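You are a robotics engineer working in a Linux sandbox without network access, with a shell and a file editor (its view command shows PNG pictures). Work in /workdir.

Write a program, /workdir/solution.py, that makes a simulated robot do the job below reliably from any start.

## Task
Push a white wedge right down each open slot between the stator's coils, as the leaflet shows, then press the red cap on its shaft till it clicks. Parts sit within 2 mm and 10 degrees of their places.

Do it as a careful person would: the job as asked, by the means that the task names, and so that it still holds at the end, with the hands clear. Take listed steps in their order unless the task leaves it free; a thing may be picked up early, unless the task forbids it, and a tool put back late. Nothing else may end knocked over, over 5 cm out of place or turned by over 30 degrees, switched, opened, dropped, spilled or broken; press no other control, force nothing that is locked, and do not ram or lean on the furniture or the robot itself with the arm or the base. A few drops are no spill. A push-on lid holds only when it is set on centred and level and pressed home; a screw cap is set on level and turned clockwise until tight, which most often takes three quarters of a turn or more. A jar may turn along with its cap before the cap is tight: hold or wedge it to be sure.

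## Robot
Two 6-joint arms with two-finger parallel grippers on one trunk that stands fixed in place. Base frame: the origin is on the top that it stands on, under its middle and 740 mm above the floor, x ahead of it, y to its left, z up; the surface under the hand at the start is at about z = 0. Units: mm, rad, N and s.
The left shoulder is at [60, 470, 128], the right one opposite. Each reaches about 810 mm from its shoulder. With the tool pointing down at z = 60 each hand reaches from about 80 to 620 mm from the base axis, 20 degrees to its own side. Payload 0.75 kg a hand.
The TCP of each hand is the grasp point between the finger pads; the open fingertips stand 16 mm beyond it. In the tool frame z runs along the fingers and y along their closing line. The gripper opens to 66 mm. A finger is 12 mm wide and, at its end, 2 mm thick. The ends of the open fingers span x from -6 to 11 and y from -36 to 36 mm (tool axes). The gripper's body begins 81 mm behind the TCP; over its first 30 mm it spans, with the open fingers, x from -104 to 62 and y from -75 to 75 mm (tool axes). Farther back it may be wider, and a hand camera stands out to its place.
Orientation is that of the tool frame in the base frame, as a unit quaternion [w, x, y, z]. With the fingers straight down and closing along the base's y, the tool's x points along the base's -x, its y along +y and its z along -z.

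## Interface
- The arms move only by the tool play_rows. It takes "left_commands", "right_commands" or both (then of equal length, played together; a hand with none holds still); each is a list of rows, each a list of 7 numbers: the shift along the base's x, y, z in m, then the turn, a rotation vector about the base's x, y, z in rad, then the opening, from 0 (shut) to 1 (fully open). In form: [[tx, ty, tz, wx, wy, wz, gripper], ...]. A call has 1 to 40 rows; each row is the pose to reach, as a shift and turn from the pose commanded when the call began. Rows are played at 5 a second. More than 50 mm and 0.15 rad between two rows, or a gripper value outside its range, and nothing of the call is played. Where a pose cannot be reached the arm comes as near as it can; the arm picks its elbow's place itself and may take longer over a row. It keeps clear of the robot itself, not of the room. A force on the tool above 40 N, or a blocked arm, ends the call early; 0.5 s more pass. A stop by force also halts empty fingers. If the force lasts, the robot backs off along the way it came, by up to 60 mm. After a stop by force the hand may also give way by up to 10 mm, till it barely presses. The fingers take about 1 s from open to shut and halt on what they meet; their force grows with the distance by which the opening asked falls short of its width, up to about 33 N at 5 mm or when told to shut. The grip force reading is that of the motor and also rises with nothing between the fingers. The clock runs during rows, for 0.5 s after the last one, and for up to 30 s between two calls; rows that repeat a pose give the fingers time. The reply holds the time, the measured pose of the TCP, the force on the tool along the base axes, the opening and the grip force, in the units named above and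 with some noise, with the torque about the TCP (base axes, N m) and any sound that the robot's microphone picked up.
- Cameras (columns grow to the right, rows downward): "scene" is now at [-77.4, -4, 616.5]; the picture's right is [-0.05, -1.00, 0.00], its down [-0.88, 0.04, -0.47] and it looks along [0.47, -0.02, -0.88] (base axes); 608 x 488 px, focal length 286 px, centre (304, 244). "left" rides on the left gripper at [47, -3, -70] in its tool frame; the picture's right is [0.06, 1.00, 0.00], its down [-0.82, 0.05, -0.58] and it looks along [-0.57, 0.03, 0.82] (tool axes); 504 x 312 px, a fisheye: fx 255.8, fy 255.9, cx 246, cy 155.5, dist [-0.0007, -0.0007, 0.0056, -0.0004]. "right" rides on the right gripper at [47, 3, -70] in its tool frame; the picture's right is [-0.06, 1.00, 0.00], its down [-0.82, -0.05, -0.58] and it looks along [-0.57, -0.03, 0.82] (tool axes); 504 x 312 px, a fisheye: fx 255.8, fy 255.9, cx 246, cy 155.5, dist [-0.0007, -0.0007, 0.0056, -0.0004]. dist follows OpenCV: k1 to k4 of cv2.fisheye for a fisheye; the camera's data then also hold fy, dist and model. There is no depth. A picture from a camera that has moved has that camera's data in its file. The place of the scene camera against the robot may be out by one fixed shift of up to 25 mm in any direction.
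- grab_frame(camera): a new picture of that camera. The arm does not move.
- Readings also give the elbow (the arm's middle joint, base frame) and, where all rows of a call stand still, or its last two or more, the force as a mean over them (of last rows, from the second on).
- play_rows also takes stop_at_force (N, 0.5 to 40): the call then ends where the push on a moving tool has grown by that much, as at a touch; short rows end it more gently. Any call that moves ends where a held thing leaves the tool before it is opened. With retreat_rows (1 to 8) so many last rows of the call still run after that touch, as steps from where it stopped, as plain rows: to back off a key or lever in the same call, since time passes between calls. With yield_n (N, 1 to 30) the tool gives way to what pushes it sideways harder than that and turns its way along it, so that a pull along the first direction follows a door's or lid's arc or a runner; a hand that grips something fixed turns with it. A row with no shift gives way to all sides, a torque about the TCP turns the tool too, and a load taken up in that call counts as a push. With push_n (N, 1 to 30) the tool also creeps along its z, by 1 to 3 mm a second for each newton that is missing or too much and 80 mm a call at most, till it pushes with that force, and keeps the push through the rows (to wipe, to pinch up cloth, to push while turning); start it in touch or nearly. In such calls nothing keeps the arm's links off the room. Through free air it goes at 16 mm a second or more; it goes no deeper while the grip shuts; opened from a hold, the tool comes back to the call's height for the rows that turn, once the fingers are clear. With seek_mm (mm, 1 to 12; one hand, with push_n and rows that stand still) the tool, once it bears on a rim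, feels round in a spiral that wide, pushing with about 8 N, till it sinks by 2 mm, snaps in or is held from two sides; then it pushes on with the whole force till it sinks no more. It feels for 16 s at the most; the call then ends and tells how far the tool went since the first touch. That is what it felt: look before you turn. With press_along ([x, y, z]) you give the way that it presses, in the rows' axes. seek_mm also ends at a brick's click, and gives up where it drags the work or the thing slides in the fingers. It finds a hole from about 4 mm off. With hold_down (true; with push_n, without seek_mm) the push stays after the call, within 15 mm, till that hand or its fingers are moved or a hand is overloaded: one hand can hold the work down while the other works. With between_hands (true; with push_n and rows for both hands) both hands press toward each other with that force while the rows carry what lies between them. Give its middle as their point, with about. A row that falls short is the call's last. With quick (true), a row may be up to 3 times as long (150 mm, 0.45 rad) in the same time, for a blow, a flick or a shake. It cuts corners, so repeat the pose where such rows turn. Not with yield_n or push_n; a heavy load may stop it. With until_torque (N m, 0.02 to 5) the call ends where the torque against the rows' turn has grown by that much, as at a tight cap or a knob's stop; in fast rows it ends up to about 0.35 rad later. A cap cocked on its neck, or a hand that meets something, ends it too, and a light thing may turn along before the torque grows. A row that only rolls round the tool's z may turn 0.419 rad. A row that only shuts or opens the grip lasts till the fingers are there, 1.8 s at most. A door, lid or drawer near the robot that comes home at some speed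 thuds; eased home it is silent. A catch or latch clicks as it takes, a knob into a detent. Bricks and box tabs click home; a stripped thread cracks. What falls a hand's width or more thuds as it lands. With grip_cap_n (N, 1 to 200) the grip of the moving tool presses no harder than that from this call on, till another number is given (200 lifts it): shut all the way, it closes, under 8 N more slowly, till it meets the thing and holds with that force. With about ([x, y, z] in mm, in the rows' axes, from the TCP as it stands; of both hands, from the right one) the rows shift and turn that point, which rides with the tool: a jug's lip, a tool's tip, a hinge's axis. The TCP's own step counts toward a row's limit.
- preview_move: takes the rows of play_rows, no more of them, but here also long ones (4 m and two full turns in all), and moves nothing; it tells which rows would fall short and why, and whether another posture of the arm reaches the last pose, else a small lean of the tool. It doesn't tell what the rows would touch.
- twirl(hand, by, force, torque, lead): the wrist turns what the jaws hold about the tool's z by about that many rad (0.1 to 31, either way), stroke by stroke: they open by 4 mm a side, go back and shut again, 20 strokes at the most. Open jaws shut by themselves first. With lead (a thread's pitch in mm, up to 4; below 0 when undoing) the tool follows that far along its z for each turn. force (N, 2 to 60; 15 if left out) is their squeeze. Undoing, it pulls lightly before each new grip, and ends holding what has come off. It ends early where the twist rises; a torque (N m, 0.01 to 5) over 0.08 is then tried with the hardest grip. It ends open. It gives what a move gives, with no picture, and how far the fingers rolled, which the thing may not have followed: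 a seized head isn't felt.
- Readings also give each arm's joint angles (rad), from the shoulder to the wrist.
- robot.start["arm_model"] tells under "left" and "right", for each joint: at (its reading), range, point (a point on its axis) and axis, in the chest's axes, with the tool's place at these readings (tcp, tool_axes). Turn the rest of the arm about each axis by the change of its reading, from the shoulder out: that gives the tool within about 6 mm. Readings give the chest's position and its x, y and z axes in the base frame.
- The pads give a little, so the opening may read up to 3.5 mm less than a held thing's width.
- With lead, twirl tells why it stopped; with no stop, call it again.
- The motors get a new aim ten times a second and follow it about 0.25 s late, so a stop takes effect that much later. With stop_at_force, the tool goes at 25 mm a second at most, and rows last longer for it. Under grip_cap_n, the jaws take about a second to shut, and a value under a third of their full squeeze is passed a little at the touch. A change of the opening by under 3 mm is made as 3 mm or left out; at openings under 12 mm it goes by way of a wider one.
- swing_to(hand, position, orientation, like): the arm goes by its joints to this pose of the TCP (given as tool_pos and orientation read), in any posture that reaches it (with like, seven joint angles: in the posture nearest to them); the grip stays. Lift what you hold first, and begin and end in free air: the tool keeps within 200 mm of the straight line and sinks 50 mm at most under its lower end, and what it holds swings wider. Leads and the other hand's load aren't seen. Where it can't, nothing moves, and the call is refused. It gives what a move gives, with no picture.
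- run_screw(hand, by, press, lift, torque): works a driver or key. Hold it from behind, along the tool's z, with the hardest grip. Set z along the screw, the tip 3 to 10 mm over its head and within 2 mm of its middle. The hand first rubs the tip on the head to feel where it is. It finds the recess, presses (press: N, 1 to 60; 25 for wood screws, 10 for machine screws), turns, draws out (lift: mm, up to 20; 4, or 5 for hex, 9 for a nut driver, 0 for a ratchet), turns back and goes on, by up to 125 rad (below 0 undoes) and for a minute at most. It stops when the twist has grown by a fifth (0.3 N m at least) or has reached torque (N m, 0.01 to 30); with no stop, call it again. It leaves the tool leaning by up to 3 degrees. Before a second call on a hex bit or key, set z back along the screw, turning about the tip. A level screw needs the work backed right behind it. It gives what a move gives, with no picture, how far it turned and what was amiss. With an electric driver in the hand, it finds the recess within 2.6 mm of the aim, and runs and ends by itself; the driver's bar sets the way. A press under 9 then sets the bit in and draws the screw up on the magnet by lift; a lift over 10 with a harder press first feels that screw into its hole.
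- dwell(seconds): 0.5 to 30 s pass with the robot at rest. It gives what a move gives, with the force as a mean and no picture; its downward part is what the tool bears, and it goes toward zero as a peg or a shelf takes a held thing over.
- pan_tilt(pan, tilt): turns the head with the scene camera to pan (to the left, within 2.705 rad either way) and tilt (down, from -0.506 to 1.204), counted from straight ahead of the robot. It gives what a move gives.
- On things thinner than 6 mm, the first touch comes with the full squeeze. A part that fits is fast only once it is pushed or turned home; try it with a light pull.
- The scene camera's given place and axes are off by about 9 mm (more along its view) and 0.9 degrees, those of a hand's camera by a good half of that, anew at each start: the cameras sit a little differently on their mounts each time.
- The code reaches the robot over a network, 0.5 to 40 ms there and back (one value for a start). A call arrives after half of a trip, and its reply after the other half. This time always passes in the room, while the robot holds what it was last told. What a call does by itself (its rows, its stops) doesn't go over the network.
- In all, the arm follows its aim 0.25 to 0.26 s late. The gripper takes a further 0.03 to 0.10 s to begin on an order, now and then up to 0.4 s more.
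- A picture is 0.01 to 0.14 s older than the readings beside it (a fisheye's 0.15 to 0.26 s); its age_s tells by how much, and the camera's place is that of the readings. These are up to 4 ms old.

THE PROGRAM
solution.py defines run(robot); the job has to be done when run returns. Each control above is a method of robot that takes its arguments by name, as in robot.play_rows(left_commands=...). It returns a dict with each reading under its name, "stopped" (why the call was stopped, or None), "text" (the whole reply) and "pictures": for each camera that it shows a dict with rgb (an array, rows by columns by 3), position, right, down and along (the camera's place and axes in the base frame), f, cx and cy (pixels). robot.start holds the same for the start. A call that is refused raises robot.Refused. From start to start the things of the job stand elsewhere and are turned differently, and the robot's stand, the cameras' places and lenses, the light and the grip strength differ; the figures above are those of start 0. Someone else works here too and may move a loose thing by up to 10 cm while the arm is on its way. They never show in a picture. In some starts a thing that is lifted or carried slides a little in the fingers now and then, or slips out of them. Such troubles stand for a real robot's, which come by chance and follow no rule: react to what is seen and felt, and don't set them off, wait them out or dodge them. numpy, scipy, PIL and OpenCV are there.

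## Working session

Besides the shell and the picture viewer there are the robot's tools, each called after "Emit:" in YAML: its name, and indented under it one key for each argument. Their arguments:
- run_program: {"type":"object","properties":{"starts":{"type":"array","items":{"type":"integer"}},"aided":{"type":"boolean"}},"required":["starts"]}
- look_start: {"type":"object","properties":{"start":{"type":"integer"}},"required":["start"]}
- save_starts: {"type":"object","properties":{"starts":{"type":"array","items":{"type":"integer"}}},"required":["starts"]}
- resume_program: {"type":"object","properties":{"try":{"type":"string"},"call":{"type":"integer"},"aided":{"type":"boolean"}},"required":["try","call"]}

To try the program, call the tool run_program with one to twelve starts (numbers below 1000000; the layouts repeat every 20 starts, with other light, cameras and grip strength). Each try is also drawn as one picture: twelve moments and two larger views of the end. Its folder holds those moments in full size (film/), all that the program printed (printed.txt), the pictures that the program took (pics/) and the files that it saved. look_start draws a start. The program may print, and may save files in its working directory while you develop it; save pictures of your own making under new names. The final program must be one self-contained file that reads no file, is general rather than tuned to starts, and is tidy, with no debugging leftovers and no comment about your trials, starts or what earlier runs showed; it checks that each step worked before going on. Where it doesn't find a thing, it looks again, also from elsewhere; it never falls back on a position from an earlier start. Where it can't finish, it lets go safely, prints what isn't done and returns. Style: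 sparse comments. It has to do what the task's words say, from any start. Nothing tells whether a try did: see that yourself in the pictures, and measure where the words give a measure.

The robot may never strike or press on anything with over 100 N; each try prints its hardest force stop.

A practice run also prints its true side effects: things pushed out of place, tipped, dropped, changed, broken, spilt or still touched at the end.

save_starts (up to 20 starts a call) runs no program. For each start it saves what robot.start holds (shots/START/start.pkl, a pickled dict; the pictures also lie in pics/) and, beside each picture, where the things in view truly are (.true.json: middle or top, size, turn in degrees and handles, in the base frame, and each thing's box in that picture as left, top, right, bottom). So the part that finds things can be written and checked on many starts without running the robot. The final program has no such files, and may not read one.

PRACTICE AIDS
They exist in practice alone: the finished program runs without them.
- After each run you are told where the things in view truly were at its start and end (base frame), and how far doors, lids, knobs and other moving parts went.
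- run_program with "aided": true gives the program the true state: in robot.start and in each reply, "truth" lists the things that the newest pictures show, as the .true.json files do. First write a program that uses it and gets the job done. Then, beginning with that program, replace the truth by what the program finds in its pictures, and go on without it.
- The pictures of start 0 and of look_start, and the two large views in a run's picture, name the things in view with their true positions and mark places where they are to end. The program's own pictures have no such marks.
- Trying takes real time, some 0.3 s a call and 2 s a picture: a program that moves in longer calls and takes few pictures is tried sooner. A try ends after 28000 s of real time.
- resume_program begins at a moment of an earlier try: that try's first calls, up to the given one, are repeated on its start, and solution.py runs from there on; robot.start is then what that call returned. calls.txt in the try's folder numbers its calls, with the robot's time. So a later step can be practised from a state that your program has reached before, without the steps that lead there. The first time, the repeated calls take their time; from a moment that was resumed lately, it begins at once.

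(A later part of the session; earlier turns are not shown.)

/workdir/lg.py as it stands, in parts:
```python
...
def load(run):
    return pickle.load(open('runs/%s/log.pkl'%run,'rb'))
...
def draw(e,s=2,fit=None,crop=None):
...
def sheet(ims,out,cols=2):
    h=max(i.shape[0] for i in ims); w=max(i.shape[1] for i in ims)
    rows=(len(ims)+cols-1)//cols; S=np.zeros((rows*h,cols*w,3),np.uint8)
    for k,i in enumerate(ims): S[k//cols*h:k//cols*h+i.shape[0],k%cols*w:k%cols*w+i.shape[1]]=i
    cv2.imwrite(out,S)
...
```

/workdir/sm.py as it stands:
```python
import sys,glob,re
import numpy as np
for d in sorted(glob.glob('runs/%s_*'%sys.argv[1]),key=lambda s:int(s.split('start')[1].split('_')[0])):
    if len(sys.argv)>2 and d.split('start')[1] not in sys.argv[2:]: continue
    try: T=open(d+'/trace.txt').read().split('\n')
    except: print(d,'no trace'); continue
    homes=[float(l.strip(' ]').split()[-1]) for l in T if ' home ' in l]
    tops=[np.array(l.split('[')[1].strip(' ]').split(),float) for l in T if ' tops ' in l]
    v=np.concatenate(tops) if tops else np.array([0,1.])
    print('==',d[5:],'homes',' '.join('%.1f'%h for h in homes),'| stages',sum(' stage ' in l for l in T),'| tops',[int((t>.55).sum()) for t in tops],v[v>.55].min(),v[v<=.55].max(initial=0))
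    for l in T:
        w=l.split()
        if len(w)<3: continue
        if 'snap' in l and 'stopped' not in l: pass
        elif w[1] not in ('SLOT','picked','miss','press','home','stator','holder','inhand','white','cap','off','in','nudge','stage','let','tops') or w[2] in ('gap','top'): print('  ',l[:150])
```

Emit:
run_program:
  starts: [61,65,66,67,68,70,71,72,74,79,81,95]

```text
start 61: the program ran to its end; ended at 485 s after 406 calls; force stops 0; side effects: none; picture: runs/028_start61/film.png
truly, at the start (base frame, mm): hard slot wedge middle [178.0, 214.0, 22.0], turned -114.0 degrees; hard slot wedge middle [214.0, 198.0, 22.0], turned -114.0 degrees; hard slot wedge middle [251.0, 182.0, 22.0], turned -114.0 degrees; hard slot wedge middle [288.0, 166.0, 22.0], turned -114.0 degrees; hard slot wedge middle [324.0, 150.0, 22.0], turned -114.0 degrees; hard slot wedge middle [361.0, 134.0, 22.0], turned -114.0 degrees; hard slot wedge middle [82.0, -231.0, 22.0], turned -85.0 degrees; hard slot wedge middle [122.0, -227.0, 22.0], turned -85.0 degrees; hard slot wedge middle [161.0, -223.0, 22.0], turned -85.0 degrees; hard slot wedge middle [201.0, -219.0, 22.0], turned -85.0 degrees; hard slot wedge middle [241.0, -215.0, 22.0], turned -85.0 degrees; shaft cap middle [109.0, 7.0, 12.0], turned -78.0 degrees; half-wedged stator middle [260.0, 0.0, 74.0], turned -90.0 degrees; wedge holder middle [269.0, 174.0, 8.0], turned -114.0 degrees; wedge holder middle [181.0, -221.0, 8.0], turned -85.0 degrees; wedging leaflet middle [567.0, 52.0, 133.0], turned -98.0 degrees
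truly, at the end (base frame, mm): hard slot wedge middle [260.0, 47.0, 101.0], turned -90.0 degrees; hard slot wedge middle [226.0, 34.0, 101.0], turned -46.0 degrees; hard slot wedge middle [212.0, 1.0, 101.0], turned 0.0 degrees; hard slot wedge middle [215.0, 19.0, 101.0], turned -23.0 degrees; hard slot wedge middle [242.0, 44.0, 101.0], turned -69.0 degrees; hard slot wedge middle [278.0, 44.0, 101.0], turned -113.0 degrees; hard slot wedge middle [215.0, -18.0, 101.0], turned -158.0 degrees; hard slot wedge middle [226.0, -33.0, 101.0], turned -137.0 degrees; shaft cap middle [260.0, 0.0, 130.0], turned -107.0 degrees; wedge holder middle [268.0, 175.0, 8.0], turned -114.0 degrees; wedge holder middle [173.0, -226.0, 8.0], turned -84.0 degrees; half-wedged stator middle [260.0, 0.0, 74.0], turned -91.0 degrees; wedging leaflet middle [567.0, 52.0, 133.0], turned -98.0 degrees
Every slot holds a wedge and the cap has clicked.

start 65: the program ran to its end; ended at 493 s after 406 calls; force stops 0; side effects: none; picture: runs/028_start65/film.png
truly, at the start (base frame, mm): hard slot wedge middle [121.0, 229.0, 22.0], turned -119.0 degrees; hard slot wedge middle [156.0, 210.0, 22.0], turned -119.0 degrees; hard slot wedge middle [191.0, 190.0, 22.0], turned -119.0 degrees; hard slot wedge middle [226.0, 171.0, 22.0], turned -119.0 degrees; hard slot wedge middle [261.0, 152.0, 22.0], turned -119.0 degrees; hard slot wedge middle [296.0, 132.0, 22.0], turned -119.0 degrees; hard slot wedge middle [127.0, -225.0, 22.0], turned -95.0 degrees; hard slot wedge middle [166.0, -229.0, 22.0], turned -95.0 degrees; hard slot wedge middle [206.0, -232.0, 22.0], turned -95.0 degrees; hard slot wedge middle [246.0, -235.0, 22.0], turned -95.0 degrees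; hard slot wedge middle [286.0, -238.0, 22.0], turned -95.0 degrees; shaft cap middle [140.0, -141.0, 12.0], turned 4.0 degrees; half-wedged stator middle [260.0, 0.0, 74.0], turned -90.0 degrees; wedge holder middle [208.0, 181.0, 8.0], turned -119.0 degrees; wedge holder middle [226.0, -233.0, 8.0], turned -95.0 degrees; wedging leaflet middle [526.0, 40.0, 133.0], turned -81.0 degrees
truly, at the end (base frame, mm): hard slot wedge middle [259.0, 48.0, 101.0], turned -90.0 degrees; hard slot wedge middle [225.0, 34.0, 101.0], turned -45.0 degrees; hard slot wedge middle [212.0, 0.0, 101.0], turned 0.0 degrees; hard slot wedge middle [215.0, 18.0, 101.0], turned -22.0 degrees; hard slot wedge middle [241.0, 44.0, 101.0], turned -67.0 degrees; hard slot wedge middle [277.0, 44.0, 101.0], turned -112.0 degrees; hard slot wedge middle [259.0, -47.0, 101.0], turned -90.0 degrees; hard slot wedge middle [278.0, -44.0, 101.0], turned -67.0 degrees; shaft cap middle [259.0, 0.0, 130.0], turned -17.0 degrees; wedge holder middle [226.0, -234.0, 8.0], turned -94.0 degrees; wedge holder middle [206.0, 183.0, 8.0], turned -119.0 degrees; half-wedged stator middle [259.0, 0.0, 74.0], turned -90.0 degrees; wedging leaflet middle [526.0, 40.0, 133.0], turned -81.0 degrees
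Every slot holds a wedge and the cap has clicked.

start 66: the program ran to its end; ended at 529 s after 439 calls; force stops 0; side effects: none; picture: runs/028_start66/film.png
truly, at the start (base frame, mm): hard slot wedge middle [238.0, 179.0, 22.0], turned -70.0 degrees; hard slot wedge middle [275.0, 193.0, 22.0], turned -70.0 degrees; hard slot wedge middle [313.0, 207.0, 22.0], turned -70.0 degrees; hard slot wedge middle [350.0, 221.0, 22.0], turned -70.0 degrees; hard slot wedge middle [388.0, 235.0, 22.0], turned -70.0 degrees; hard slot wedge middle [425.0, 249.0, 22.0], turned -70.0 degrees; hard slot wedge middle [295.0, -147.0, 22.0], turned -115.0 degrees; hard slot wedge middle [331.0, -164.0, 22.0], turned -115.0 degrees; hard slot wedge middle [367.0, -181.0, 22.0], turned -115.0 degrees; hard slot wedge middle [404.0, -198.0, 22.0], turned -115.0 degrees; hard slot wedge middle [440.0, -215.0, 22.0], turned -115.0 degrees; shaft cap middle [174.0, 20.0, 12.0], turned -103.0 degrees; half-wedged stator middle [360.0, 0.0, 74.0], turned -90.0 degrees; wedge holder middle [331.0, 214.0, 8.0], turned -70.0 degrees; wedge holder middle [385.0, -189.0, 8.0], turned -115.0 degrees; wedging leaflet middle [650.0, 102.0, 133.0], turned -95.0 degrees
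truly, at the end (base frame, mm): hard slot wedge middle [359.0, 47.0, 101.0], turned -89.0 degrees; hard slot wedge middle [326.0, 33.0, 101.0], turned -45.0 degrees; hard slot wedge middle [312.0, -1.0, 101.0], turned 0.0 degrees; hard slot wedge middle [315.0, 17.0, 101.0], turned -22.0 degrees; hard slot wedge middle [341.0, 43.0, 101.0], turned -67.0 degrees; hard slot wedge middle [377.0, 43.0, 101.0], turned -112.0 degrees; hard slot wedge middle [316.0, -19.0, 101.0], turned -157.0 degrees; hard slot wedge middle [326.0, -34.0, 101.0], turned -135.0 degrees; hard slot wedge middle [341.0, -45.0, 101.0], turned -113.0 degrees; shaft cap middle [359.0, -1.0, 130.0], turned -90.0 degrees; wedge holder middle [331.0, 214.0, 8.0], turned -70.0 degrees; wedge holder middle [385.0, -189.0, 8.0], turned -115.0 degrees; half-wedged stator middle [359.0, -1.0, 74.0], turned -90.0 degrees; wedging leaflet middle [650.0, 102.0, 133.0], turned -95.0 degrees
Every slot holds a wedge and the cap has clicked.

start 67: the program ran to its end; ended at 512 s after 418 calls; force stops 0; side effects: none; picture: runs/028_start67/film.png
truly, at the start (base frame, mm): hard slot wedge middle [274.0, 131.0, 22.0], turned -88.0 degrees; hard slot wedge middle [314.0, 132.0, 22.0], turned -88.0 degrees; hard slot wedge middle [354.0, 133.0, 22.0], turned -88.0 degrees; hard slot wedge middle [434.0, 136.0, 22.0], turned -88.0 degrees; hard slot wedge middle [474.0, 137.0, 22.0], turned -88.0 degrees; hard slot wedge middle [175.0, -245.0, 22.0], turned -71.0 degrees; hard slot wedge middle [213.0, -232.0, 22.0], turned -71.0 degrees; hard slot wedge middle [251.0, -219.0, 22.0], turned -71.0 degrees; hard slot wedge middle [289.0, -206.0, 22.0], turned -71.0 degrees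; hard slot wedge middle [327.0, -193.0, 22.0], turned -71.0 degrees; shaft cap middle [168.0, 11.0, 12.0], turned -58.0 degrees; half-wedged stator middle [360.0, 0.0, 74.0], turned -90.0 degrees; wedge holder middle [270.0, -213.0, 8.0], turned -71.0 degrees; wedge holder middle [374.0, 134.0, 8.0], turned -88.0 degrees; wedging leaflet middle [665.0, -106.0, 133.0], turned -99.0 degrees
truly, at the end (base frame, mm): hard slot wedge middle [360.0, 48.0, 101.0], turned -90.0 degrees; hard slot wedge middle [326.0, 34.0, 101.0], turned -45.0 degrees; hard slot wedge middle [312.0, 0.0, 101.0], turned 0.0 degrees; hard slot wedge middle [316.0, 18.0, 101.0], turned -22.0 degrees; hard slot wedge middle [342.0, 44.0, 101.0], turned -66.0 degrees; hard slot wedge middle [378.0, 44.0, 101.0], turned -112.0 degrees; hard slot wedge middle [316.0, -18.0, 101.0], turned -158.0 degrees; hard slot wedge middle [326.0, -33.0, 101.0], turned -135.0 degrees; hard slot wedge middle [342.0, -44.0, 101.0], turned -113.0 degrees; shaft cap middle [360.0, 0.0, 130.0], turned -42.0 degrees; wedge holder middle [271.0, -213.0, 8.0], turned -71.0 degrees; wedge holder middle [375.0, 134.0, 8.0], turned -88.0 degrees; half-wedged stator middle [360.0, 0.0, 74.0], turned -90.0 degrees
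Every slot holds a wedge and the cap has clicked.

start 68: the program ran to its end; ended at 595 s after 473 calls; force stops 0; side effects: none; picture: runs/028_start68/film.png
truly, at the start (base frame, mm): hard slot wedge middle [80.0, 241.0, 22.0], turned -88.0 degrees; hard slot wedge middle [120.0, 243.0, 22.0], turned -88.0 degrees; hard slot wedge middle [160.0, 245.0, 22.0], turned -88.0 degrees; hard slot wedge middle [200.0, 246.0, 22.0], turned -88.0 degrees; hard slot wedge middle [240.0, 248.0, 22.0], turned -88.0 degrees; hard slot wedge middle [280.0, 250.0, 22.0], turned -88.0 degrees; hard slot wedge middle [232.0, -193.0, 22.0], turned -87.0 degrees; hard slot wedge middle [272.0, -190.0, 22.0], turned -87.0 degrees; hard slot wedge middle [312.0, -188.0, 22.0], turned -87.0 degrees; hard slot wedge middle [352.0, -186.0, 22.0], turned -87.0 degrees; hard slot wedge middle [392.0, -183.0, 22.0], turned -87.0 degrees; shaft cap middle [100.0, 5.0, 12.0], turned -50.0 degrees; half-wedged stator middle [310.0, 50.0, 74.0], turned -90.0 degrees; wedge holder middle [332.0, -187.0, 8.0], turned -87.0 degrees; wedge holder middle [180.0, 245.0, 8.0], turned -88.0 degrees; wedging leaflet middle [592.0, 98.0, 133.0], turned -106.0 degrees
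truly, at the end (base frame, mm): hard slot wedge middle [262.0, 50.0, 101.0], turned 0.0 degrees; hard slot wedge middle [266.0, 68.0, 101.0], turned -21.0 degrees; shaft cap middle [310.0, 50.0, 130.0], turned -107.0 degrees; wedge holder middle [332.0, -188.0, 8.0], turned -86.0 degrees; wedge holder middle [180.0, 246.0, 8.0], turned -88.0 degrees; half-wedged stator middle [310.0, 50.0, 74.0], turned -90.0 degrees; wedging leaflet middle [592.0, 98.0, 133.0], turned -106.0 degrees
Every slot holds a wedge and the cap has clicked.

start 70: the program ran to its end; ended at 526 s after 425 calls; force stops 1, the hardest at 40 N; side effects: none; picture: runs/028_start70/film.png
truly, at the start (base frame, mm): hard slot wedge middle [192.0, 181.0, 22.0], turned -63.0 degrees; hard slot wedge middle [227.0, 199.0, 22.0], turned -63.0 degrees; hard slot wedge middle [263.0, 218.0, 22.0], turned -63.0 degrees; hard slot wedge middle [298.0, 236.0, 22.0], turned -63.0 degrees; hard slot wedge middle [334.0, 255.0, 22.0], turned -63.0 degrees; hard slot wedge middle [369.0, 273.0, 22.0], turned -63.0 degrees; hard slot wedge middle [198.0, -200.0, 22.0], turned -94.0 degrees; hard slot wedge middle [238.0, -203.0, 22.0], turned -94.0 degrees; hard slot wedge middle [278.0, -205.0, 22.0], turned -94.0 degrees; hard slot wedge middle [318.0, -208.0, 22.0], turned -94.0 degrees; hard slot wedge middle [358.0, -210.0, 22.0], turned -94.0 degrees; shaft cap middle [273.0, -123.0, 12.0], turned -62.0 degrees; half-wedged stator middle [360.0, 0.0, 74.0], turned -90.0 degrees; wedge holder middle [280.0, 227.0, 8.0], turned -63.0 degrees; wedge holder middle [298.0, -206.0, 8.0], turned -94.0 degrees; wedging leaflet middle [621.0, 3.0, 133.0], turned -83.0 degrees
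truly, at the end (base frame, mm): hard slot wedge middle [360.0, 48.0, 101.0], turned -90.0 degrees; hard slot wedge middle [326.0, 34.0, 101.0], turned -44.0 degrees; hard slot wedge middle [313.0, 0.0, 101.0], turned 0.0 degrees; hard slot wedge middle [316.0, 18.0, 101.0], turned -23.0 degrees; hard slot wedge middle [342.0, 44.0, 101.0], turned -67.0 degrees; hard slot wedge middle [378.0, 44.0, 101.0], turned -112.0 degrees; hard slot wedge middle [316.0, -18.0, 101.0], turned -158.0 degrees; hard slot wedge middle [360.0, -47.0, 101.0], turned -90.0 degrees; hard slot wedge middle [342.0, -44.0, 101.0], turned -112.0 degrees; shaft cap middle [360.0, 0.0, 130.0], turned -60.0 degrees; wedge holder middle [279.0, 227.0, 8.0], turned -63.0 degrees; wedge holder middle [300.0, -207.0, 8.0], turned -93.0 degrees; half-wedged stator middle [360.0, 0.0, 74.0], turned -90.0 degrees
Every slot holds a wedge and the cap has clicked.

start 71: the program ran to its end; ended at 725 s after 555 calls; force stops 0; side effects: none; picture: runs/028_start71/film.png
truly, at the start (base frame, mm): hard slot wedge middle [105.0, 265.0, 22.0], turned -106.0 degrees; hard slot wedge middle [144.0, 254.0, 22.0], turned -106.0 degrees; hard slot wedge middle [182.0, 243.0, 22.0], turned -106.0 degrees; hard slot wedge middle [221.0, 232.0, 22.0], turned -106.0 degrees; hard slot wedge middle [209.0, -157.0, 22.0], turned -107.0 degrees; hard slot wedge middle [247.0, -168.0, 22.0], turned -107.0 degrees; hard slot wedge middle [285.0, -180.0, 22.0], turned -107.0 degrees; hard slot wedge middle [323.0, -192.0, 22.0], turned -107.0 degrees; hard slot wedge middle [362.0, -204.0, 22.0], turned -107.0 degrees; shaft cap middle [117.0, 64.0, 12.0], turned -145.0 degrees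; half-wedged stator middle [310.0, 50.0, 74.0], turned -90.0 degrees; wedge holder middle [202.0, 238.0, 8.0], turned -106.0 degrees; wedging leaflet middle [609.0, 27.0, 133.0], turned -80.0 degrees; wedge holder middle [304.0, -186.0, 8.0], turned -107.0 degrees
truly, at the end (base frame, mm): hard slot wedge middle [310.0, 98.0, 101.0], turned -90.0 degrees; hard slot wedge middle [276.0, 84.0, 101.0], turned -45.0 degrees; hard slot wedge middle [262.0, 50.0, 101.0], turned 0.0 degrees; hard slot wedge middle [266.0, 68.0, 101.0], turned -22.0 degrees; hard slot wedge middle [292.0, 94.0, 101.0], turned -67.0 degrees; hard slot wedge middle [328.0, 94.0, 101.0], turned -112.0 degrees; hard slot wedge middle [266.0, 32.0, 101.0], turned -157.0 degrees; hard slot wedge middle [310.0, 2.0, 101.0], turned -90.0 degrees; hard slot wedge middle [328.0, 6.0, 101.0], turned -68.0 degrees; hard slot wedge middle [292.0, 6.0, 101.0], turned -113.0 degrees; shaft cap middle [310.0, 50.0, 130.0], turned -152.0 degrees; wedge holder middle [201.0, 238.0, 8.0], turned -106.0 degrees; wedge holder middle [295.0, -184.0, 8.0], turned -107.0 degrees; half-wedged stator middle [310.0, 50.0, 74.0], turned -90.0 degrees
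Every slot holds a wedge and the cap has clicked.

start 72: the program ran to its end; ended at 527 s after 426 calls; force stops 0; side effects: none; picture: runs/028_start72/film.png
truly, at the start (base frame, mm): hard slot wedge middle [147.0, 212.0, 22.0], turned -79.0 degrees; hard slot wedge middle [187.0, 220.0, 22.0], turned -79.0 degrees; hard slot wedge middle [226.0, 228.0, 22.0], turned -79.0 degrees; hard slot wedge middle [265.0, 236.0, 22.0], turned -79.0 degrees; hard slot wedge middle [304.0, 244.0, 22.0], turned -79.0 degrees; hard slot wedge middle [343.0, 252.0, 22.0], turned -79.0 degrees; hard slot wedge middle [216.0, -193.0, 22.0], turned -80.0 degrees; hard slot wedge middle [256.0, -186.0, 22.0], turned -80.0 degrees; hard slot wedge middle [295.0, -180.0, 22.0], turned -80.0 degrees; hard slot wedge middle [335.0, -173.0, 22.0], turned -80.0 degrees; hard slot wedge middle [374.0, -166.0, 22.0], turned -80.0 degrees; shaft cap middle [140.0, -75.0, 12.0], turned 0.0 degrees; half-wedged stator middle [260.0, 0.0, 74.0], turned -90.0 degrees; wedging leaflet middle [519.0, 121.0, 133.0], turned -91.0 degrees; wedge holder middle [315.0, -176.0, 8.0], turned -80.0 degrees; wedge holder middle [245.0, 232.0, 8.0], turned -79.0 degrees
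truly, at the end (base frame, mm): hard slot wedge middle [260.0, 48.0, 101.0], turned -90.0 degrees; hard slot wedge middle [226.0, 34.0, 101.0], turned -45.0 degrees; hard slot wedge middle [212.0, 0.0, 101.0], turned 0.0 degrees; hard slot wedge middle [216.0, 18.0, 101.0], turned -22.0 degrees; hard slot wedge middle [242.0, 44.0, 101.0], turned -68.0 degrees; hard slot wedge middle [278.0, 44.0, 101.0], turned -113.0 degrees; hard slot wedge middle [260.0, -47.0, 101.0], turned -90.0 degrees; hard slot wedge middle [278.0, -44.0, 101.0], turned -68.0 degrees; hard slot wedge middle [242.0, -44.0, 101.0], turned -112.0 degrees; shaft cap middle [260.0, 0.0, 130.0], turned -11.0 degrees; wedge holder middle [245.0, 233.0, 8.0], turned -79.0 degrees; wedge holder middle [315.0, -177.0, 8.0], turned -80.0 degrees; wedging leaflet middle [519.0, 121.0, 133.0], turned -91.0 degrees; half-wedged stator middle [260.0, 0.0, 74.0], turned -90.0 degrees
Every slot holds a wedge and the cap has clicked.

start 74: the program ran to its end; ended at 683 s after 529 calls; force stops 0; side effects: none; picture: runs/028_start74/film.png
truly, at the start (base frame, mm): hard slot wedge middle [168.0, 176.0, 22.0], turned -90.0 degrees; hard slot wedge middle [208.0, 176.0, 22.0], turned -90.0 degrees; hard slot wedge middle [248.0, 177.0, 22.0], turned -90.0 degrees; hard slot wedge middle [288.0, 177.0, 22.0], turned -90.0 degrees; hard slot wedge middle [328.0, 177.0, 22.0], turned -90.0 degrees; hard slot wedge middle [368.0, 177.0, 22.0], turned -90.0 degrees; hard slot wedge middle [203.0, -199.0, 22.0], turned -88.0 degrees; hard slot wedge middle [243.0, -197.0, 22.0], turned -88.0 degrees; hard slot wedge middle [283.0, -196.0, 22.0], turned -88.0 degrees; hard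 slot wedge middle [323.0, -194.0, 22.0], turned -88.0 degrees; hard slot wedge middle [363.0, -192.0, 22.0], turned -88.0 degrees; shaft cap middle [259.0, -89.0, 12.0], turned 175.0 degrees; half-wedged stator middle [360.0, 0.0, 74.0], turned -90.0 degrees; wedge holder middle [268.0, 177.0, 8.0], turned -90.0 degrees; wedge holder middle [303.0, -195.0, 8.0], turned -88.0 degrees; wedging leaflet middle [665.0, -104.0, 133.0], turned -81.0 degrees
truly, at the end (base frame, mm): hard slot wedge middle [360.0, 47.0, 101.0], turned -89.0 degrees; hard slot wedge middle [326.0, 33.0, 101.0], turned -45.0 degrees; hard slot wedge middle [313.0, 0.0, 101.0], turned 0.0 degrees; hard slot wedge middle [316.0, 18.0, 101.0], turned -22.0 degrees; hard slot wedge middle [342.0, 44.0, 101.0], turned -66.0 degrees; hard slot wedge middle [378.0, 44.0, 101.0], turned -112.0 degrees; hard slot wedge middle [316.0, -18.0, 101.0], turned -157.0 degrees; hard slot wedge middle [327.0, -34.0, 101.0], turned -135.0 degrees; hard slot wedge middle [360.0, -48.0, 101.0], turned -90.0 degrees; hard slot wedge middle [378.0, -44.0, 101.0], turned -67.0 degrees; hard slot wedge middle [342.0, -44.0, 101.0], turned -113.0 degrees; shaft cap middle [360.0, 0.0, 130.0], turned 180.0 degrees; wedge holder middle [299.0, -195.0, 8.0], turned -87.0 degrees; wedge holder middle [268.0, 178.0, 8.0], turned -90.0 degrees; half-wedged stator middle [360.0, 0.0, 74.0], turned -90.0 degrees
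Every slot holds a wedge and the cap has clicked.

start 79: the program ran to its end; ended at 657 s after 505 calls; force stops 0; side effects: none; picture: runs/028_start79/film.png
truly, at the start (base frame, mm): hard slot wedge middle [136.0, 255.0, 22.0], turned -117.0 degrees; hard slot wedge middle [172.0, 237.0, 22.0], turned -117.0 degrees; hard slot wedge middle [207.0, 219.0, 22.0], turned -117.0 degrees; hard slot wedge middle [243.0, 201.0, 22.0], turned -117.0 degrees; hard slot wedge middle [279.0, 183.0, 22.0], turned -117.0 degrees; hard slot wedge middle [314.0, 165.0, 22.0], turned -117.0 degrees; hard slot wedge middle [178.0, -209.0, 22.0], turned -99.0 degrees; hard slot wedge middle [217.0, -215.0, 22.0], turned -99.0 degrees; hard slot wedge middle [257.0, -221.0, 22.0], turned -99.0 degrees; hard slot wedge middle [296.0, -227.0, 22.0], turned -99.0 degrees; hard slot wedge middle [336.0, -233.0, 22.0], turned -99.0 degrees; shaft cap middle [291.0, -103.0, 12.0], turned -101.0 degrees; half-wedged stator middle [360.0, 0.0, 74.0], turned -90.0 degrees; wedge holder middle [277.0, -224.0, 8.0], turned -99.0 degrees; wedge holder middle [225.0, 210.0, 8.0], turned -117.0 degrees
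truly, at the end (base frame, mm): hard slot wedge middle [360.0, 48.0, 101.0], turned -90.0 degrees; hard slot wedge middle [326.0, 34.0, 101.0], turned -44.0 degrees; hard slot wedge middle [313.0, 0.0, 101.0], turned 0.0 degrees; hard slot wedge middle [316.0, 18.0, 101.0], turned -22.0 degrees; hard slot wedge middle [342.0, 44.0, 101.0], turned -68.0 degrees; hard slot wedge middle [378.0, 44.0, 101.0], turned -113.0 degrees; hard slot wedge middle [378.0, -44.0, 101.0], turned -68.0 degrees; shaft cap middle [360.0, 0.0, 130.0], turned -100.0 degrees; wedge holder middle [277.0, -227.0, 8.0], turned -99.0 degrees; wedge holder middle [223.0, 212.0, 8.0], turned -117.0 degrees; half-wedged stator middle [360.0, 0.0, 74.0], turned -90.0 degrees
Every slot holds a wedge and the cap has clicked.

start 81: the program ran to its end; ended at 563 s after 445 calls; force stops 0; side effects: none; picture: runs/028_start81/film.png
truly, at the start (base frame, mm): hard slot wedge middle [178.0, 214.0, 22.0], turned -114.0 degrees; hard slot wedge middle [214.0, 198.0, 22.0], turned -114.0 degrees; hard slot wedge middle [251.0, 182.0, 22.0], turned -114.0 degrees; hard slot wedge middle [288.0, 166.0, 22.0], turned -114.0 degrees; hard slot wedge middle [324.0, 150.0, 22.0], turned -114.0 degrees; hard slot wedge middle [361.0, 134.0, 22.0], turned -114.0 degrees; hard slot wedge middle [82.0, -231.0, 22.0], turned -85.0 degrees; hard slot wedge middle [122.0, -227.0, 22.0], turned -85.0 degrees; hard slot wedge middle [161.0, -223.0, 22.0], turned -85.0 degrees; hard slot wedge middle [201.0, -219.0, 22.0], turned -85.0 degrees; hard slot wedge middle [241.0, -215.0, 22.0], turned -85.0 degrees; shaft cap middle [109.0, 7.0, 12.0], turned -78.0 degrees; half-wedged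 stator middle [260.0, 0.0, 74.0], turned -90.0 degrees; wedge holder middle [269.0, 174.0, 8.0], turned -114.0 degrees; wedge holder middle [181.0, -221.0, 8.0], turned -85.0 degrees; wedging leaflet middle [567.0, 52.0, 133.0], turned -98.0 degrees
truly, at the end (base frame, mm): hard slot wedge middle [259.0, 48.0, 101.0], turned -90.0 degrees; hard slot wedge middle [226.0, 34.0, 101.0], turned -44.0 degrees; hard slot wedge middle [212.0, 0.0, 101.0], turned 0.0 degrees; hard slot wedge middle [216.0, 19.0, 101.0], turned -22.0 degrees; hard slot wedge middle [241.0, 45.0, 101.0], turned -67.0 degrees; hard slot wedge middle [278.0, 45.0, 101.0], turned -112.0 degrees; hard slot wedge middle [215.0, -18.0, 101.0], turned -156.0 degrees; hard slot wedge middle [226.0, -33.0, 101.0], turned -135.0 degrees; hard slot wedge middle [242.0, -43.0, 101.0], turned -112.0 degrees; shaft cap middle [260.0, 1.0, 130.0], turned -62.0 degrees; wedge holder middle [271.0, 173.0, 8.0], turned -114.0 degrees; wedge holder middle [179.0, -225.0, 8.0], turned -84.0 degrees; half-wedged stator middle [260.0, 1.0, 74.0], turned -90.0 degrees; wedging leaflet middle [567.0, 52.0, 133.0], turned -98.0 degrees
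Every slot holds a wedge and the cap has clicked.

start 95: the program ran to its end; ended at 630 s after 490 calls; force stops 0; side effects: none; picture: runs/028_start95/film.png
truly, at the start (base frame, mm): hard slot wedge middle [257.0, -256.0, 22.0], turned 73.0 degrees; hard slot wedge middle [219.0, -244.0, 22.0], turned 73.0 degrees; hard slot wedge middle [181.0, -233.0, 22.0], turned 73.0 degrees; hard slot wedge middle [142.0, -221.0, 22.0], turned 73.0 degrees; hard slot wedge middle [104.0, -210.0, 22.0], turned 73.0 degrees; hard slot wedge middle [66.0, -198.0, 22.0], turned 73.0 degrees; hard slot wedge middle [240.0, 236.0, 22.0], turned 83.0 degrees; hard slot wedge middle [200.0, 240.0, 22.0], turned 83.0 degrees; hard slot wedge middle [160.0, 245.0, 22.0], turned 83.0 degrees; hard slot wedge middle [120.0, 250.0, 22.0], turned 83.0 degrees; hard slot wedge middle [81.0, 255.0, 22.0], turned 83.0 degrees; shaft cap middle [165.0, 93.0, 12.0], turned -11.0 degrees; half-wedged stator middle [140.0, 0.0, 74.0], turned 90.0 degrees; wedge holder middle [140.0, 248.0, 8.0], turned 83.0 degrees; wedge holder middle [162.0, -227.0, 8.0], turned 73.0 degrees
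truly, at the end (base frame, mm): hard slot wedge middle [188.0, 0.0, 101.0], turned -179.0 degrees; hard slot wedge middle [184.0, 18.0, 101.0], turned 22.0 degrees; hard slot wedge middle [174.0, 34.0, 101.0], turned 45.0 degrees; hard slot wedge middle [140.0, 47.0, 101.0], turned 90.0 degrees; hard slot wedge middle [122.0, 44.0, 101.0], turned 113.0 degrees; hard slot wedge middle [158.0, 44.0, 101.0], turned 67.0 degrees; shaft cap middle [140.0, 0.0, 130.0], turned 24.0 degrees; wedge holder middle [161.0, -231.0, 8.0], turned 73.0 degrees; wedge holder middle [136.0, 251.0, 8.0], turned 83.0 degrees; half-wedged stator middle [140.0, 0.0, 74.0], turned 90.0 degrees
Every slot holds a wedge and the cap has clicked.
```

```bash
cd /workdir && python3 sm.py 028 | grep -v LOW | cut -c1-170
```

```text
== 028_start61 homes 7.0 7.0 7.0 7.0 7.0 6.9 7.2 6.9 6.9 6.9 6.9 | stages 11 | tops [5, 16] 1.1 0.2
   373 !! ['choose_cap_grasp', 'pick_cap'] ["left hand would fall short: row 10 (row 10: the arm would meet the robot's body; short by 9.0 mm and 0.0 rad
   374 !! ['choose_cap_grasp', 'pick_cap'] ["right hand would fall short: row 9, 10 (row 9: the arm would meet the robot's body; short by 5.0 mm and 0.0 
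   375 !! ['choose_cap_grasp', 'pick_cap'] ["left hand would fall short: row 9, 10 (row 9: the arm would meet the robot's body; short by 4.0 mm and 0.0 r
   376 !! ['choose_cap_grasp', 'pick_cap'] ["right hand would fall short: row 10 (row 10: the arm would meet the robot's body; short by 6.0 mm and 0.0 ra
   377 !! ['choose_cap_grasp', 'pick_cap'] ["left hand would fall short: row 10 (row 10: the arm would meet the robot's body; short by 6.0 mm and 0.0 rad
   404 cap top [-0.06  1.01  4.13] True
== 028_start65 homes 6.7 6.7 6.7 6.7 6.6 6.7 6.8 6.8 6.8 6.8 6.8 | stages 12 | tops [5, 16] 1.0 0.2
   17 no holder 54 0.31
   404 cap top [-0.74 -1.11  4.04] True
== 028_start66 homes 6.9 6.9 6.9 6.8 6.8 6.9 6.6 6.6 6.6 6.6 6.7 | stages 12 | tops [5, 16] 1.1 0.2
   414   MISS [-0.16  1.76 -1.87]
   437 cap top [0.84 0.88 4.9 ] True
== 028_start67 homes 6.9 6.9 6.9 6.9 6.9 6.9 7.2 7.3 7.2 7.3 7.3 | stages 12 | tops [5, 16] 1.0 0.3
   392   MISS [-0.19  0.74 -1.35]
   416 cap top [-0.82  0.1   4.43] True
== 028_start68 homes 6.5 6.4 6.5 6.4 6.5 6.9 12.9 6.7 6.7 7.3 6.7 6.6 | stages 13 | tops [5, 13, 14, 15, 16] 1.0 0.2
   421   MISS [-2.19 -1.21 -0.27]
   432   MISS [-0.92 -0.05 -1.72]
   443   MISS [ 0.37  1.03 -0.61]
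   471 cap top [-0.66 -1.3   4.61] True
== 028_start70 homes 6.9 6.8 6.9 7.0 6.9 6.9 7.0 7.0 7.0 6.9 7.0 | stages 13 | tops [5, 16] 1.1 0.1
   421 !! ['press', 'click_cap'] ['heard: snap', 'stopped in row 4 (right hand): the force on the tool passed its limit at 40 N (the readings are from af
   422 cap top [ 0.32 -1.23  4.6 ] True
== 028_start71 homes 6.8 6.8 6.9 6.8 6.9 6.9 7.2 7.2 7.2 7.3 7.3 | stages 16 | tops [5, 13, 15, 16] 0.9 0.2
   393   SWUNG [ 1.75 -0.06  0.06] 0.53
   400   SWUNG [1.18 0.03 0.02] 0.33
   523   MISS [ 0.63  0.08 -2.63]
   553 cap top [-0.    0.56  4.99] True
== 028_start72 homes 6.9 6.8 7.2 6.9 7.0 6.8 6.8 6.8 6.8 7.4 6.6 | stages 12 | tops [5, 12, 16] 1.0 0.1
   405   MISS [ 0.58 -0.28 -2.25]
   424 cap top [-1.17  0.21  4.03] True
== 028_start74 homes 6.8 6.9 7.0 6.9 6.9 7.0 6.8 6.7 6.7 6.7 6.7 | stages 16 | tops [5, 8, 10, 11, 16] 0.9 0.3
   107   RESTS 7.10 6.30
   111   RESTS 6.34 6.30
   527 cap top [ 1.94 -1.03  3.98] True
== 028_start79 homes 6.8 6.8 6.9 7.1 6.9 6.9 6.8 6.7 6.8 6.9 6.9 | stages 12 | tops [5, 7, 16] 1.0 0.3
   503 cap top [-1.02 -1.13  4.26] True
== 028_start81 homes 6.9 6.9 6.8 6.8 7.0 6.9 7.2 7.1 7.0 7.2 7.1 | stages 13 | tops [5, 15, 16] 1.0 0.3
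   307   MISS [ 0.53  0.15 -1.81]
   443 cap top [-0.38  0.26  3.95] True
== 028_start95 homes 6.6 6.7 6.6 6.5 6.8 7.4 6.8 7.1 6.8 6.8 6.8 | stages 13 | tops [5, 16] 1.0 0.2
   458   MISS [ 0.13  0.22 -2.16]
   488 cap top [-0.33 -0.46  3.92] True
```

```bash
cd /workdir && for s in 68 95 72; do echo == $s; sed -n '/cap grasp/,$p' runs/028_start$s/trace.txt | grep -v ' off \| cap \[' | cut -c1-130 | head -$([ $s = 68 ] && echo 32 || echo 16); done; sed -n 5,9p runs/028_start65/trace.txt | cut -c1-140
```

```text
== 68
406 cap grasp right [-64.39  40.  ] 20 0 17.61
414 cap held [11.2   0.   23.39] [ 0.15  0.38 -0.   -0.14  0.43  0.27] 35 0.62 17.90
419   miss [-0.04 -0.12]
420   press -6 0 [-0.37 -1.25 -0.47] [ -6. -10.   3.]
421 cap held [10.85 -0.46 23.33] [-0.39  2.43  0.   -1.1  -0.4   0.63] 39 0.68 20.40
421   in [-2.19 -1.21 -0.27] 2.77
421   MISS [-2.19 -1.21 -0.27]
423 cap held [ 9.17  0.01 23.89] [-0.11 -0.49 -0.   -0.43  0.05 -0.09] 50 0.88 20.40
430   miss [-0.3  -0.31]
431   press -6 0 [-0.99 -0.49 -0.63] [-3. -4.  5.]
432 cap held [ 8.97 -0.01 24.15] [ 0.1  -2.12  0.   -0.02 -0.04 -0.05] 49 0.86 20.40
432   in [-0.92 -0.05 -1.72] 1.78
432   MISS [-0.92 -0.05 -1.72]
434 cap held [ 9.37  0.02 23.9 ] [ 0.14 -0.26  0.   -0.19 -0.02 -0.05] 49 0.86 20.40
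441   miss [-0.14  0.39]
442   press -6 0 [-0.57 -0.31 -3.58] [-3. -5.  0.]
443 cap held [ 9.3   0.01 24.02] [-0.31 -1.54 -0.    0.56  0.05  0.33] 47 0.84 20.40
443   in [ 0.37  1.03 -0.61] 1.16
443   MISS [ 0.37  1.03 -0.61]
445 cap held [ 9.78  0.03 23.18] [-0.19  0.61 -0.    0.29 -0.01  0.33] 50 0.88 20.40
455   miss [ 0.1  -0.08]
456   press -6 0 [ 0.12 -0.09 -6.16] [-4. -7. -0.]
457 cap held [ 9.68  0.09 22.83] [ 0.12  0.51 -0.    0.07 -0.01 -0.05] 40 0.71 20.40
457   in [ 0.05  0.17 -7.11] 0.13
458   press -15.80 0 [  0.56   0.06 -15.43] [-4. -7.  0.]
459 cap held [ 9.68  0.07 22.9 ] [-0.14 -1.3  -0.   -0.31  0.01 -0.13] 51 0.91 20.20
459   in [  0.21   0.06 -15.74] 2.05
467   press 4.20 10 [-0.55 -1.48  7.31] [-12. -24.   3.]
468   press 4.20 18 [-0.46 -1.44  7.31] [ -9. -18.  12.]
469   press 4.20 26 [-0.42 -1.36  7.21] [-3. -7. 21.]
470 !! ['press', 'click_cap'] ['heard: snap']
470   press 4.20 33 [ 0.01 -1.19  6.21] [ 4.  6. 33.]
== 95
441 cap grasp left [75.77 30.  ] 20 0 13.07
453 cap held [ 9.12  0.   27.66] [-1.79 12.11  0.07  0.52 -0.05  0.12] 41 0.68 19.20
456   miss [ 0.26 -0.25]
457   press -6 0 [ 0.5   0.51 -6.36] [-2.  5.  1.]
458 cap held [ 6.98  0.46 28.4 ] [ 0.63 -0.42  0.   -0.3   0.04  2.82] 40 0.70 20.50
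458   in [ 0.13  0.22 -2.16] 1.02
458   MISS [ 0.13  0.22 -2.16]
460 cap held [ 5.95  0.18 25.78] [-0.43 -0.09 -0.    0.12  0.01  0.67] 35 0.61 20.50
473   miss [0.43 0.36]
474   press -6 0 [ 0.37  0.29 -7.17] [-1.  8. -2.]
475 cap held [ 5.87  0.25 25.09] [ 0.18  0.48  0.   -0.15 -0.05 -0.47] 41 0.71 20.50
475   in [ 0.07  0.34 -7.82] 0.22
476   press -15.80 0 [  0.37   0.33 -14.55] [-2. 16.  1.]
477 cap held [ 5.77  0.28 25.62] [ 0.25  1.19  0.   -0.09 -0.09 -0.21] 52 0.90 20.50
477   in [  0.15   0.19 -14.81] 0.50
485   press 4.20 10 [-0.02 -0.81  5.62] [-2. 16.  8.]
== 72
392 cap grasp right [-102.75   20.  ] 20 0 17.24
400 cap held [ 7.25  0.   27.18] [ 0.25  0.17  0.   -0.48  0.16 -0.36] 37 0.74 17.60
403   miss [ 0.22 -0.48]
404   press -6 0 [ 0.9  -0.73 -5.39] [ -5. -10.  -2.]
405 cap held [ 6.89 -0.22 27.7 ] [ 0.36 -1.55 -0.   -0.33 -0.05  0.18] 41 0.75 20.40
405   in [ 0.58 -0.28 -2.25] 1.51
405   MISS [ 0.58 -0.28 -2.25]
407 cap held [ 6.85 -0.25 27.51] [-0.04  0.22 -0.   -1.22 -0.   -0.39] 38 0.73 20.40
412   miss [0.41 0.03]
413   press -6 0 [ 0.75 -0.84 -5.9 ] [-4. -9. -0.]
414 cap held [ 5.8  -0.25 28.34] [-0.07  3.94  0.   -0.17 -0.05 -0.24] 42 0.78 20.40
414   in [-0.49  0.2  -6.69] 3.53
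415   press -15.80 0 [ -1.18  -0.1  -14.27] [ -6. -13.  -1.]
416 cap held [ 4.88 -0.18 28.92] [ 0.04  1.01 -0.    0.38 -0.02  0.89] 49 0.94 20.50
416   in [ -0.95  -0.09 -13.54] 3.63
422   press 4.20 10 [-1.24  0.16  5.2 ] [ -9. -21.   5.]
12 holder 248.07 109 0.76 {-100: True, -60: True, -20: True, 20: True, 60: True, 100: True}
12 SLOT 3 left
17 no holder 54 0.31
19 picked -100 lean 8 [ 6.17 -0.   35.47] [-0.07 -0.97  0.14 -0.34 -0.17  0.22] 0.80 6.30
21   inhand [-0.13  0.04  0.  ] 0.76
```

```bash
cd /workdir && python3 -c "
from lg import *
ims=[]
st,L=load('028_start65')
for i in (14,17): ims.append(draw(L[i],2)[:480,100:900])
st,L=load('028_start68')
for i in (421,432): ims.append(draw(L[i],4,fit=L[i]['fit2'],crop=(150,60,350,180)))
sheet(ims,'pics/v.png',2)"
```

```text
(no output)
```

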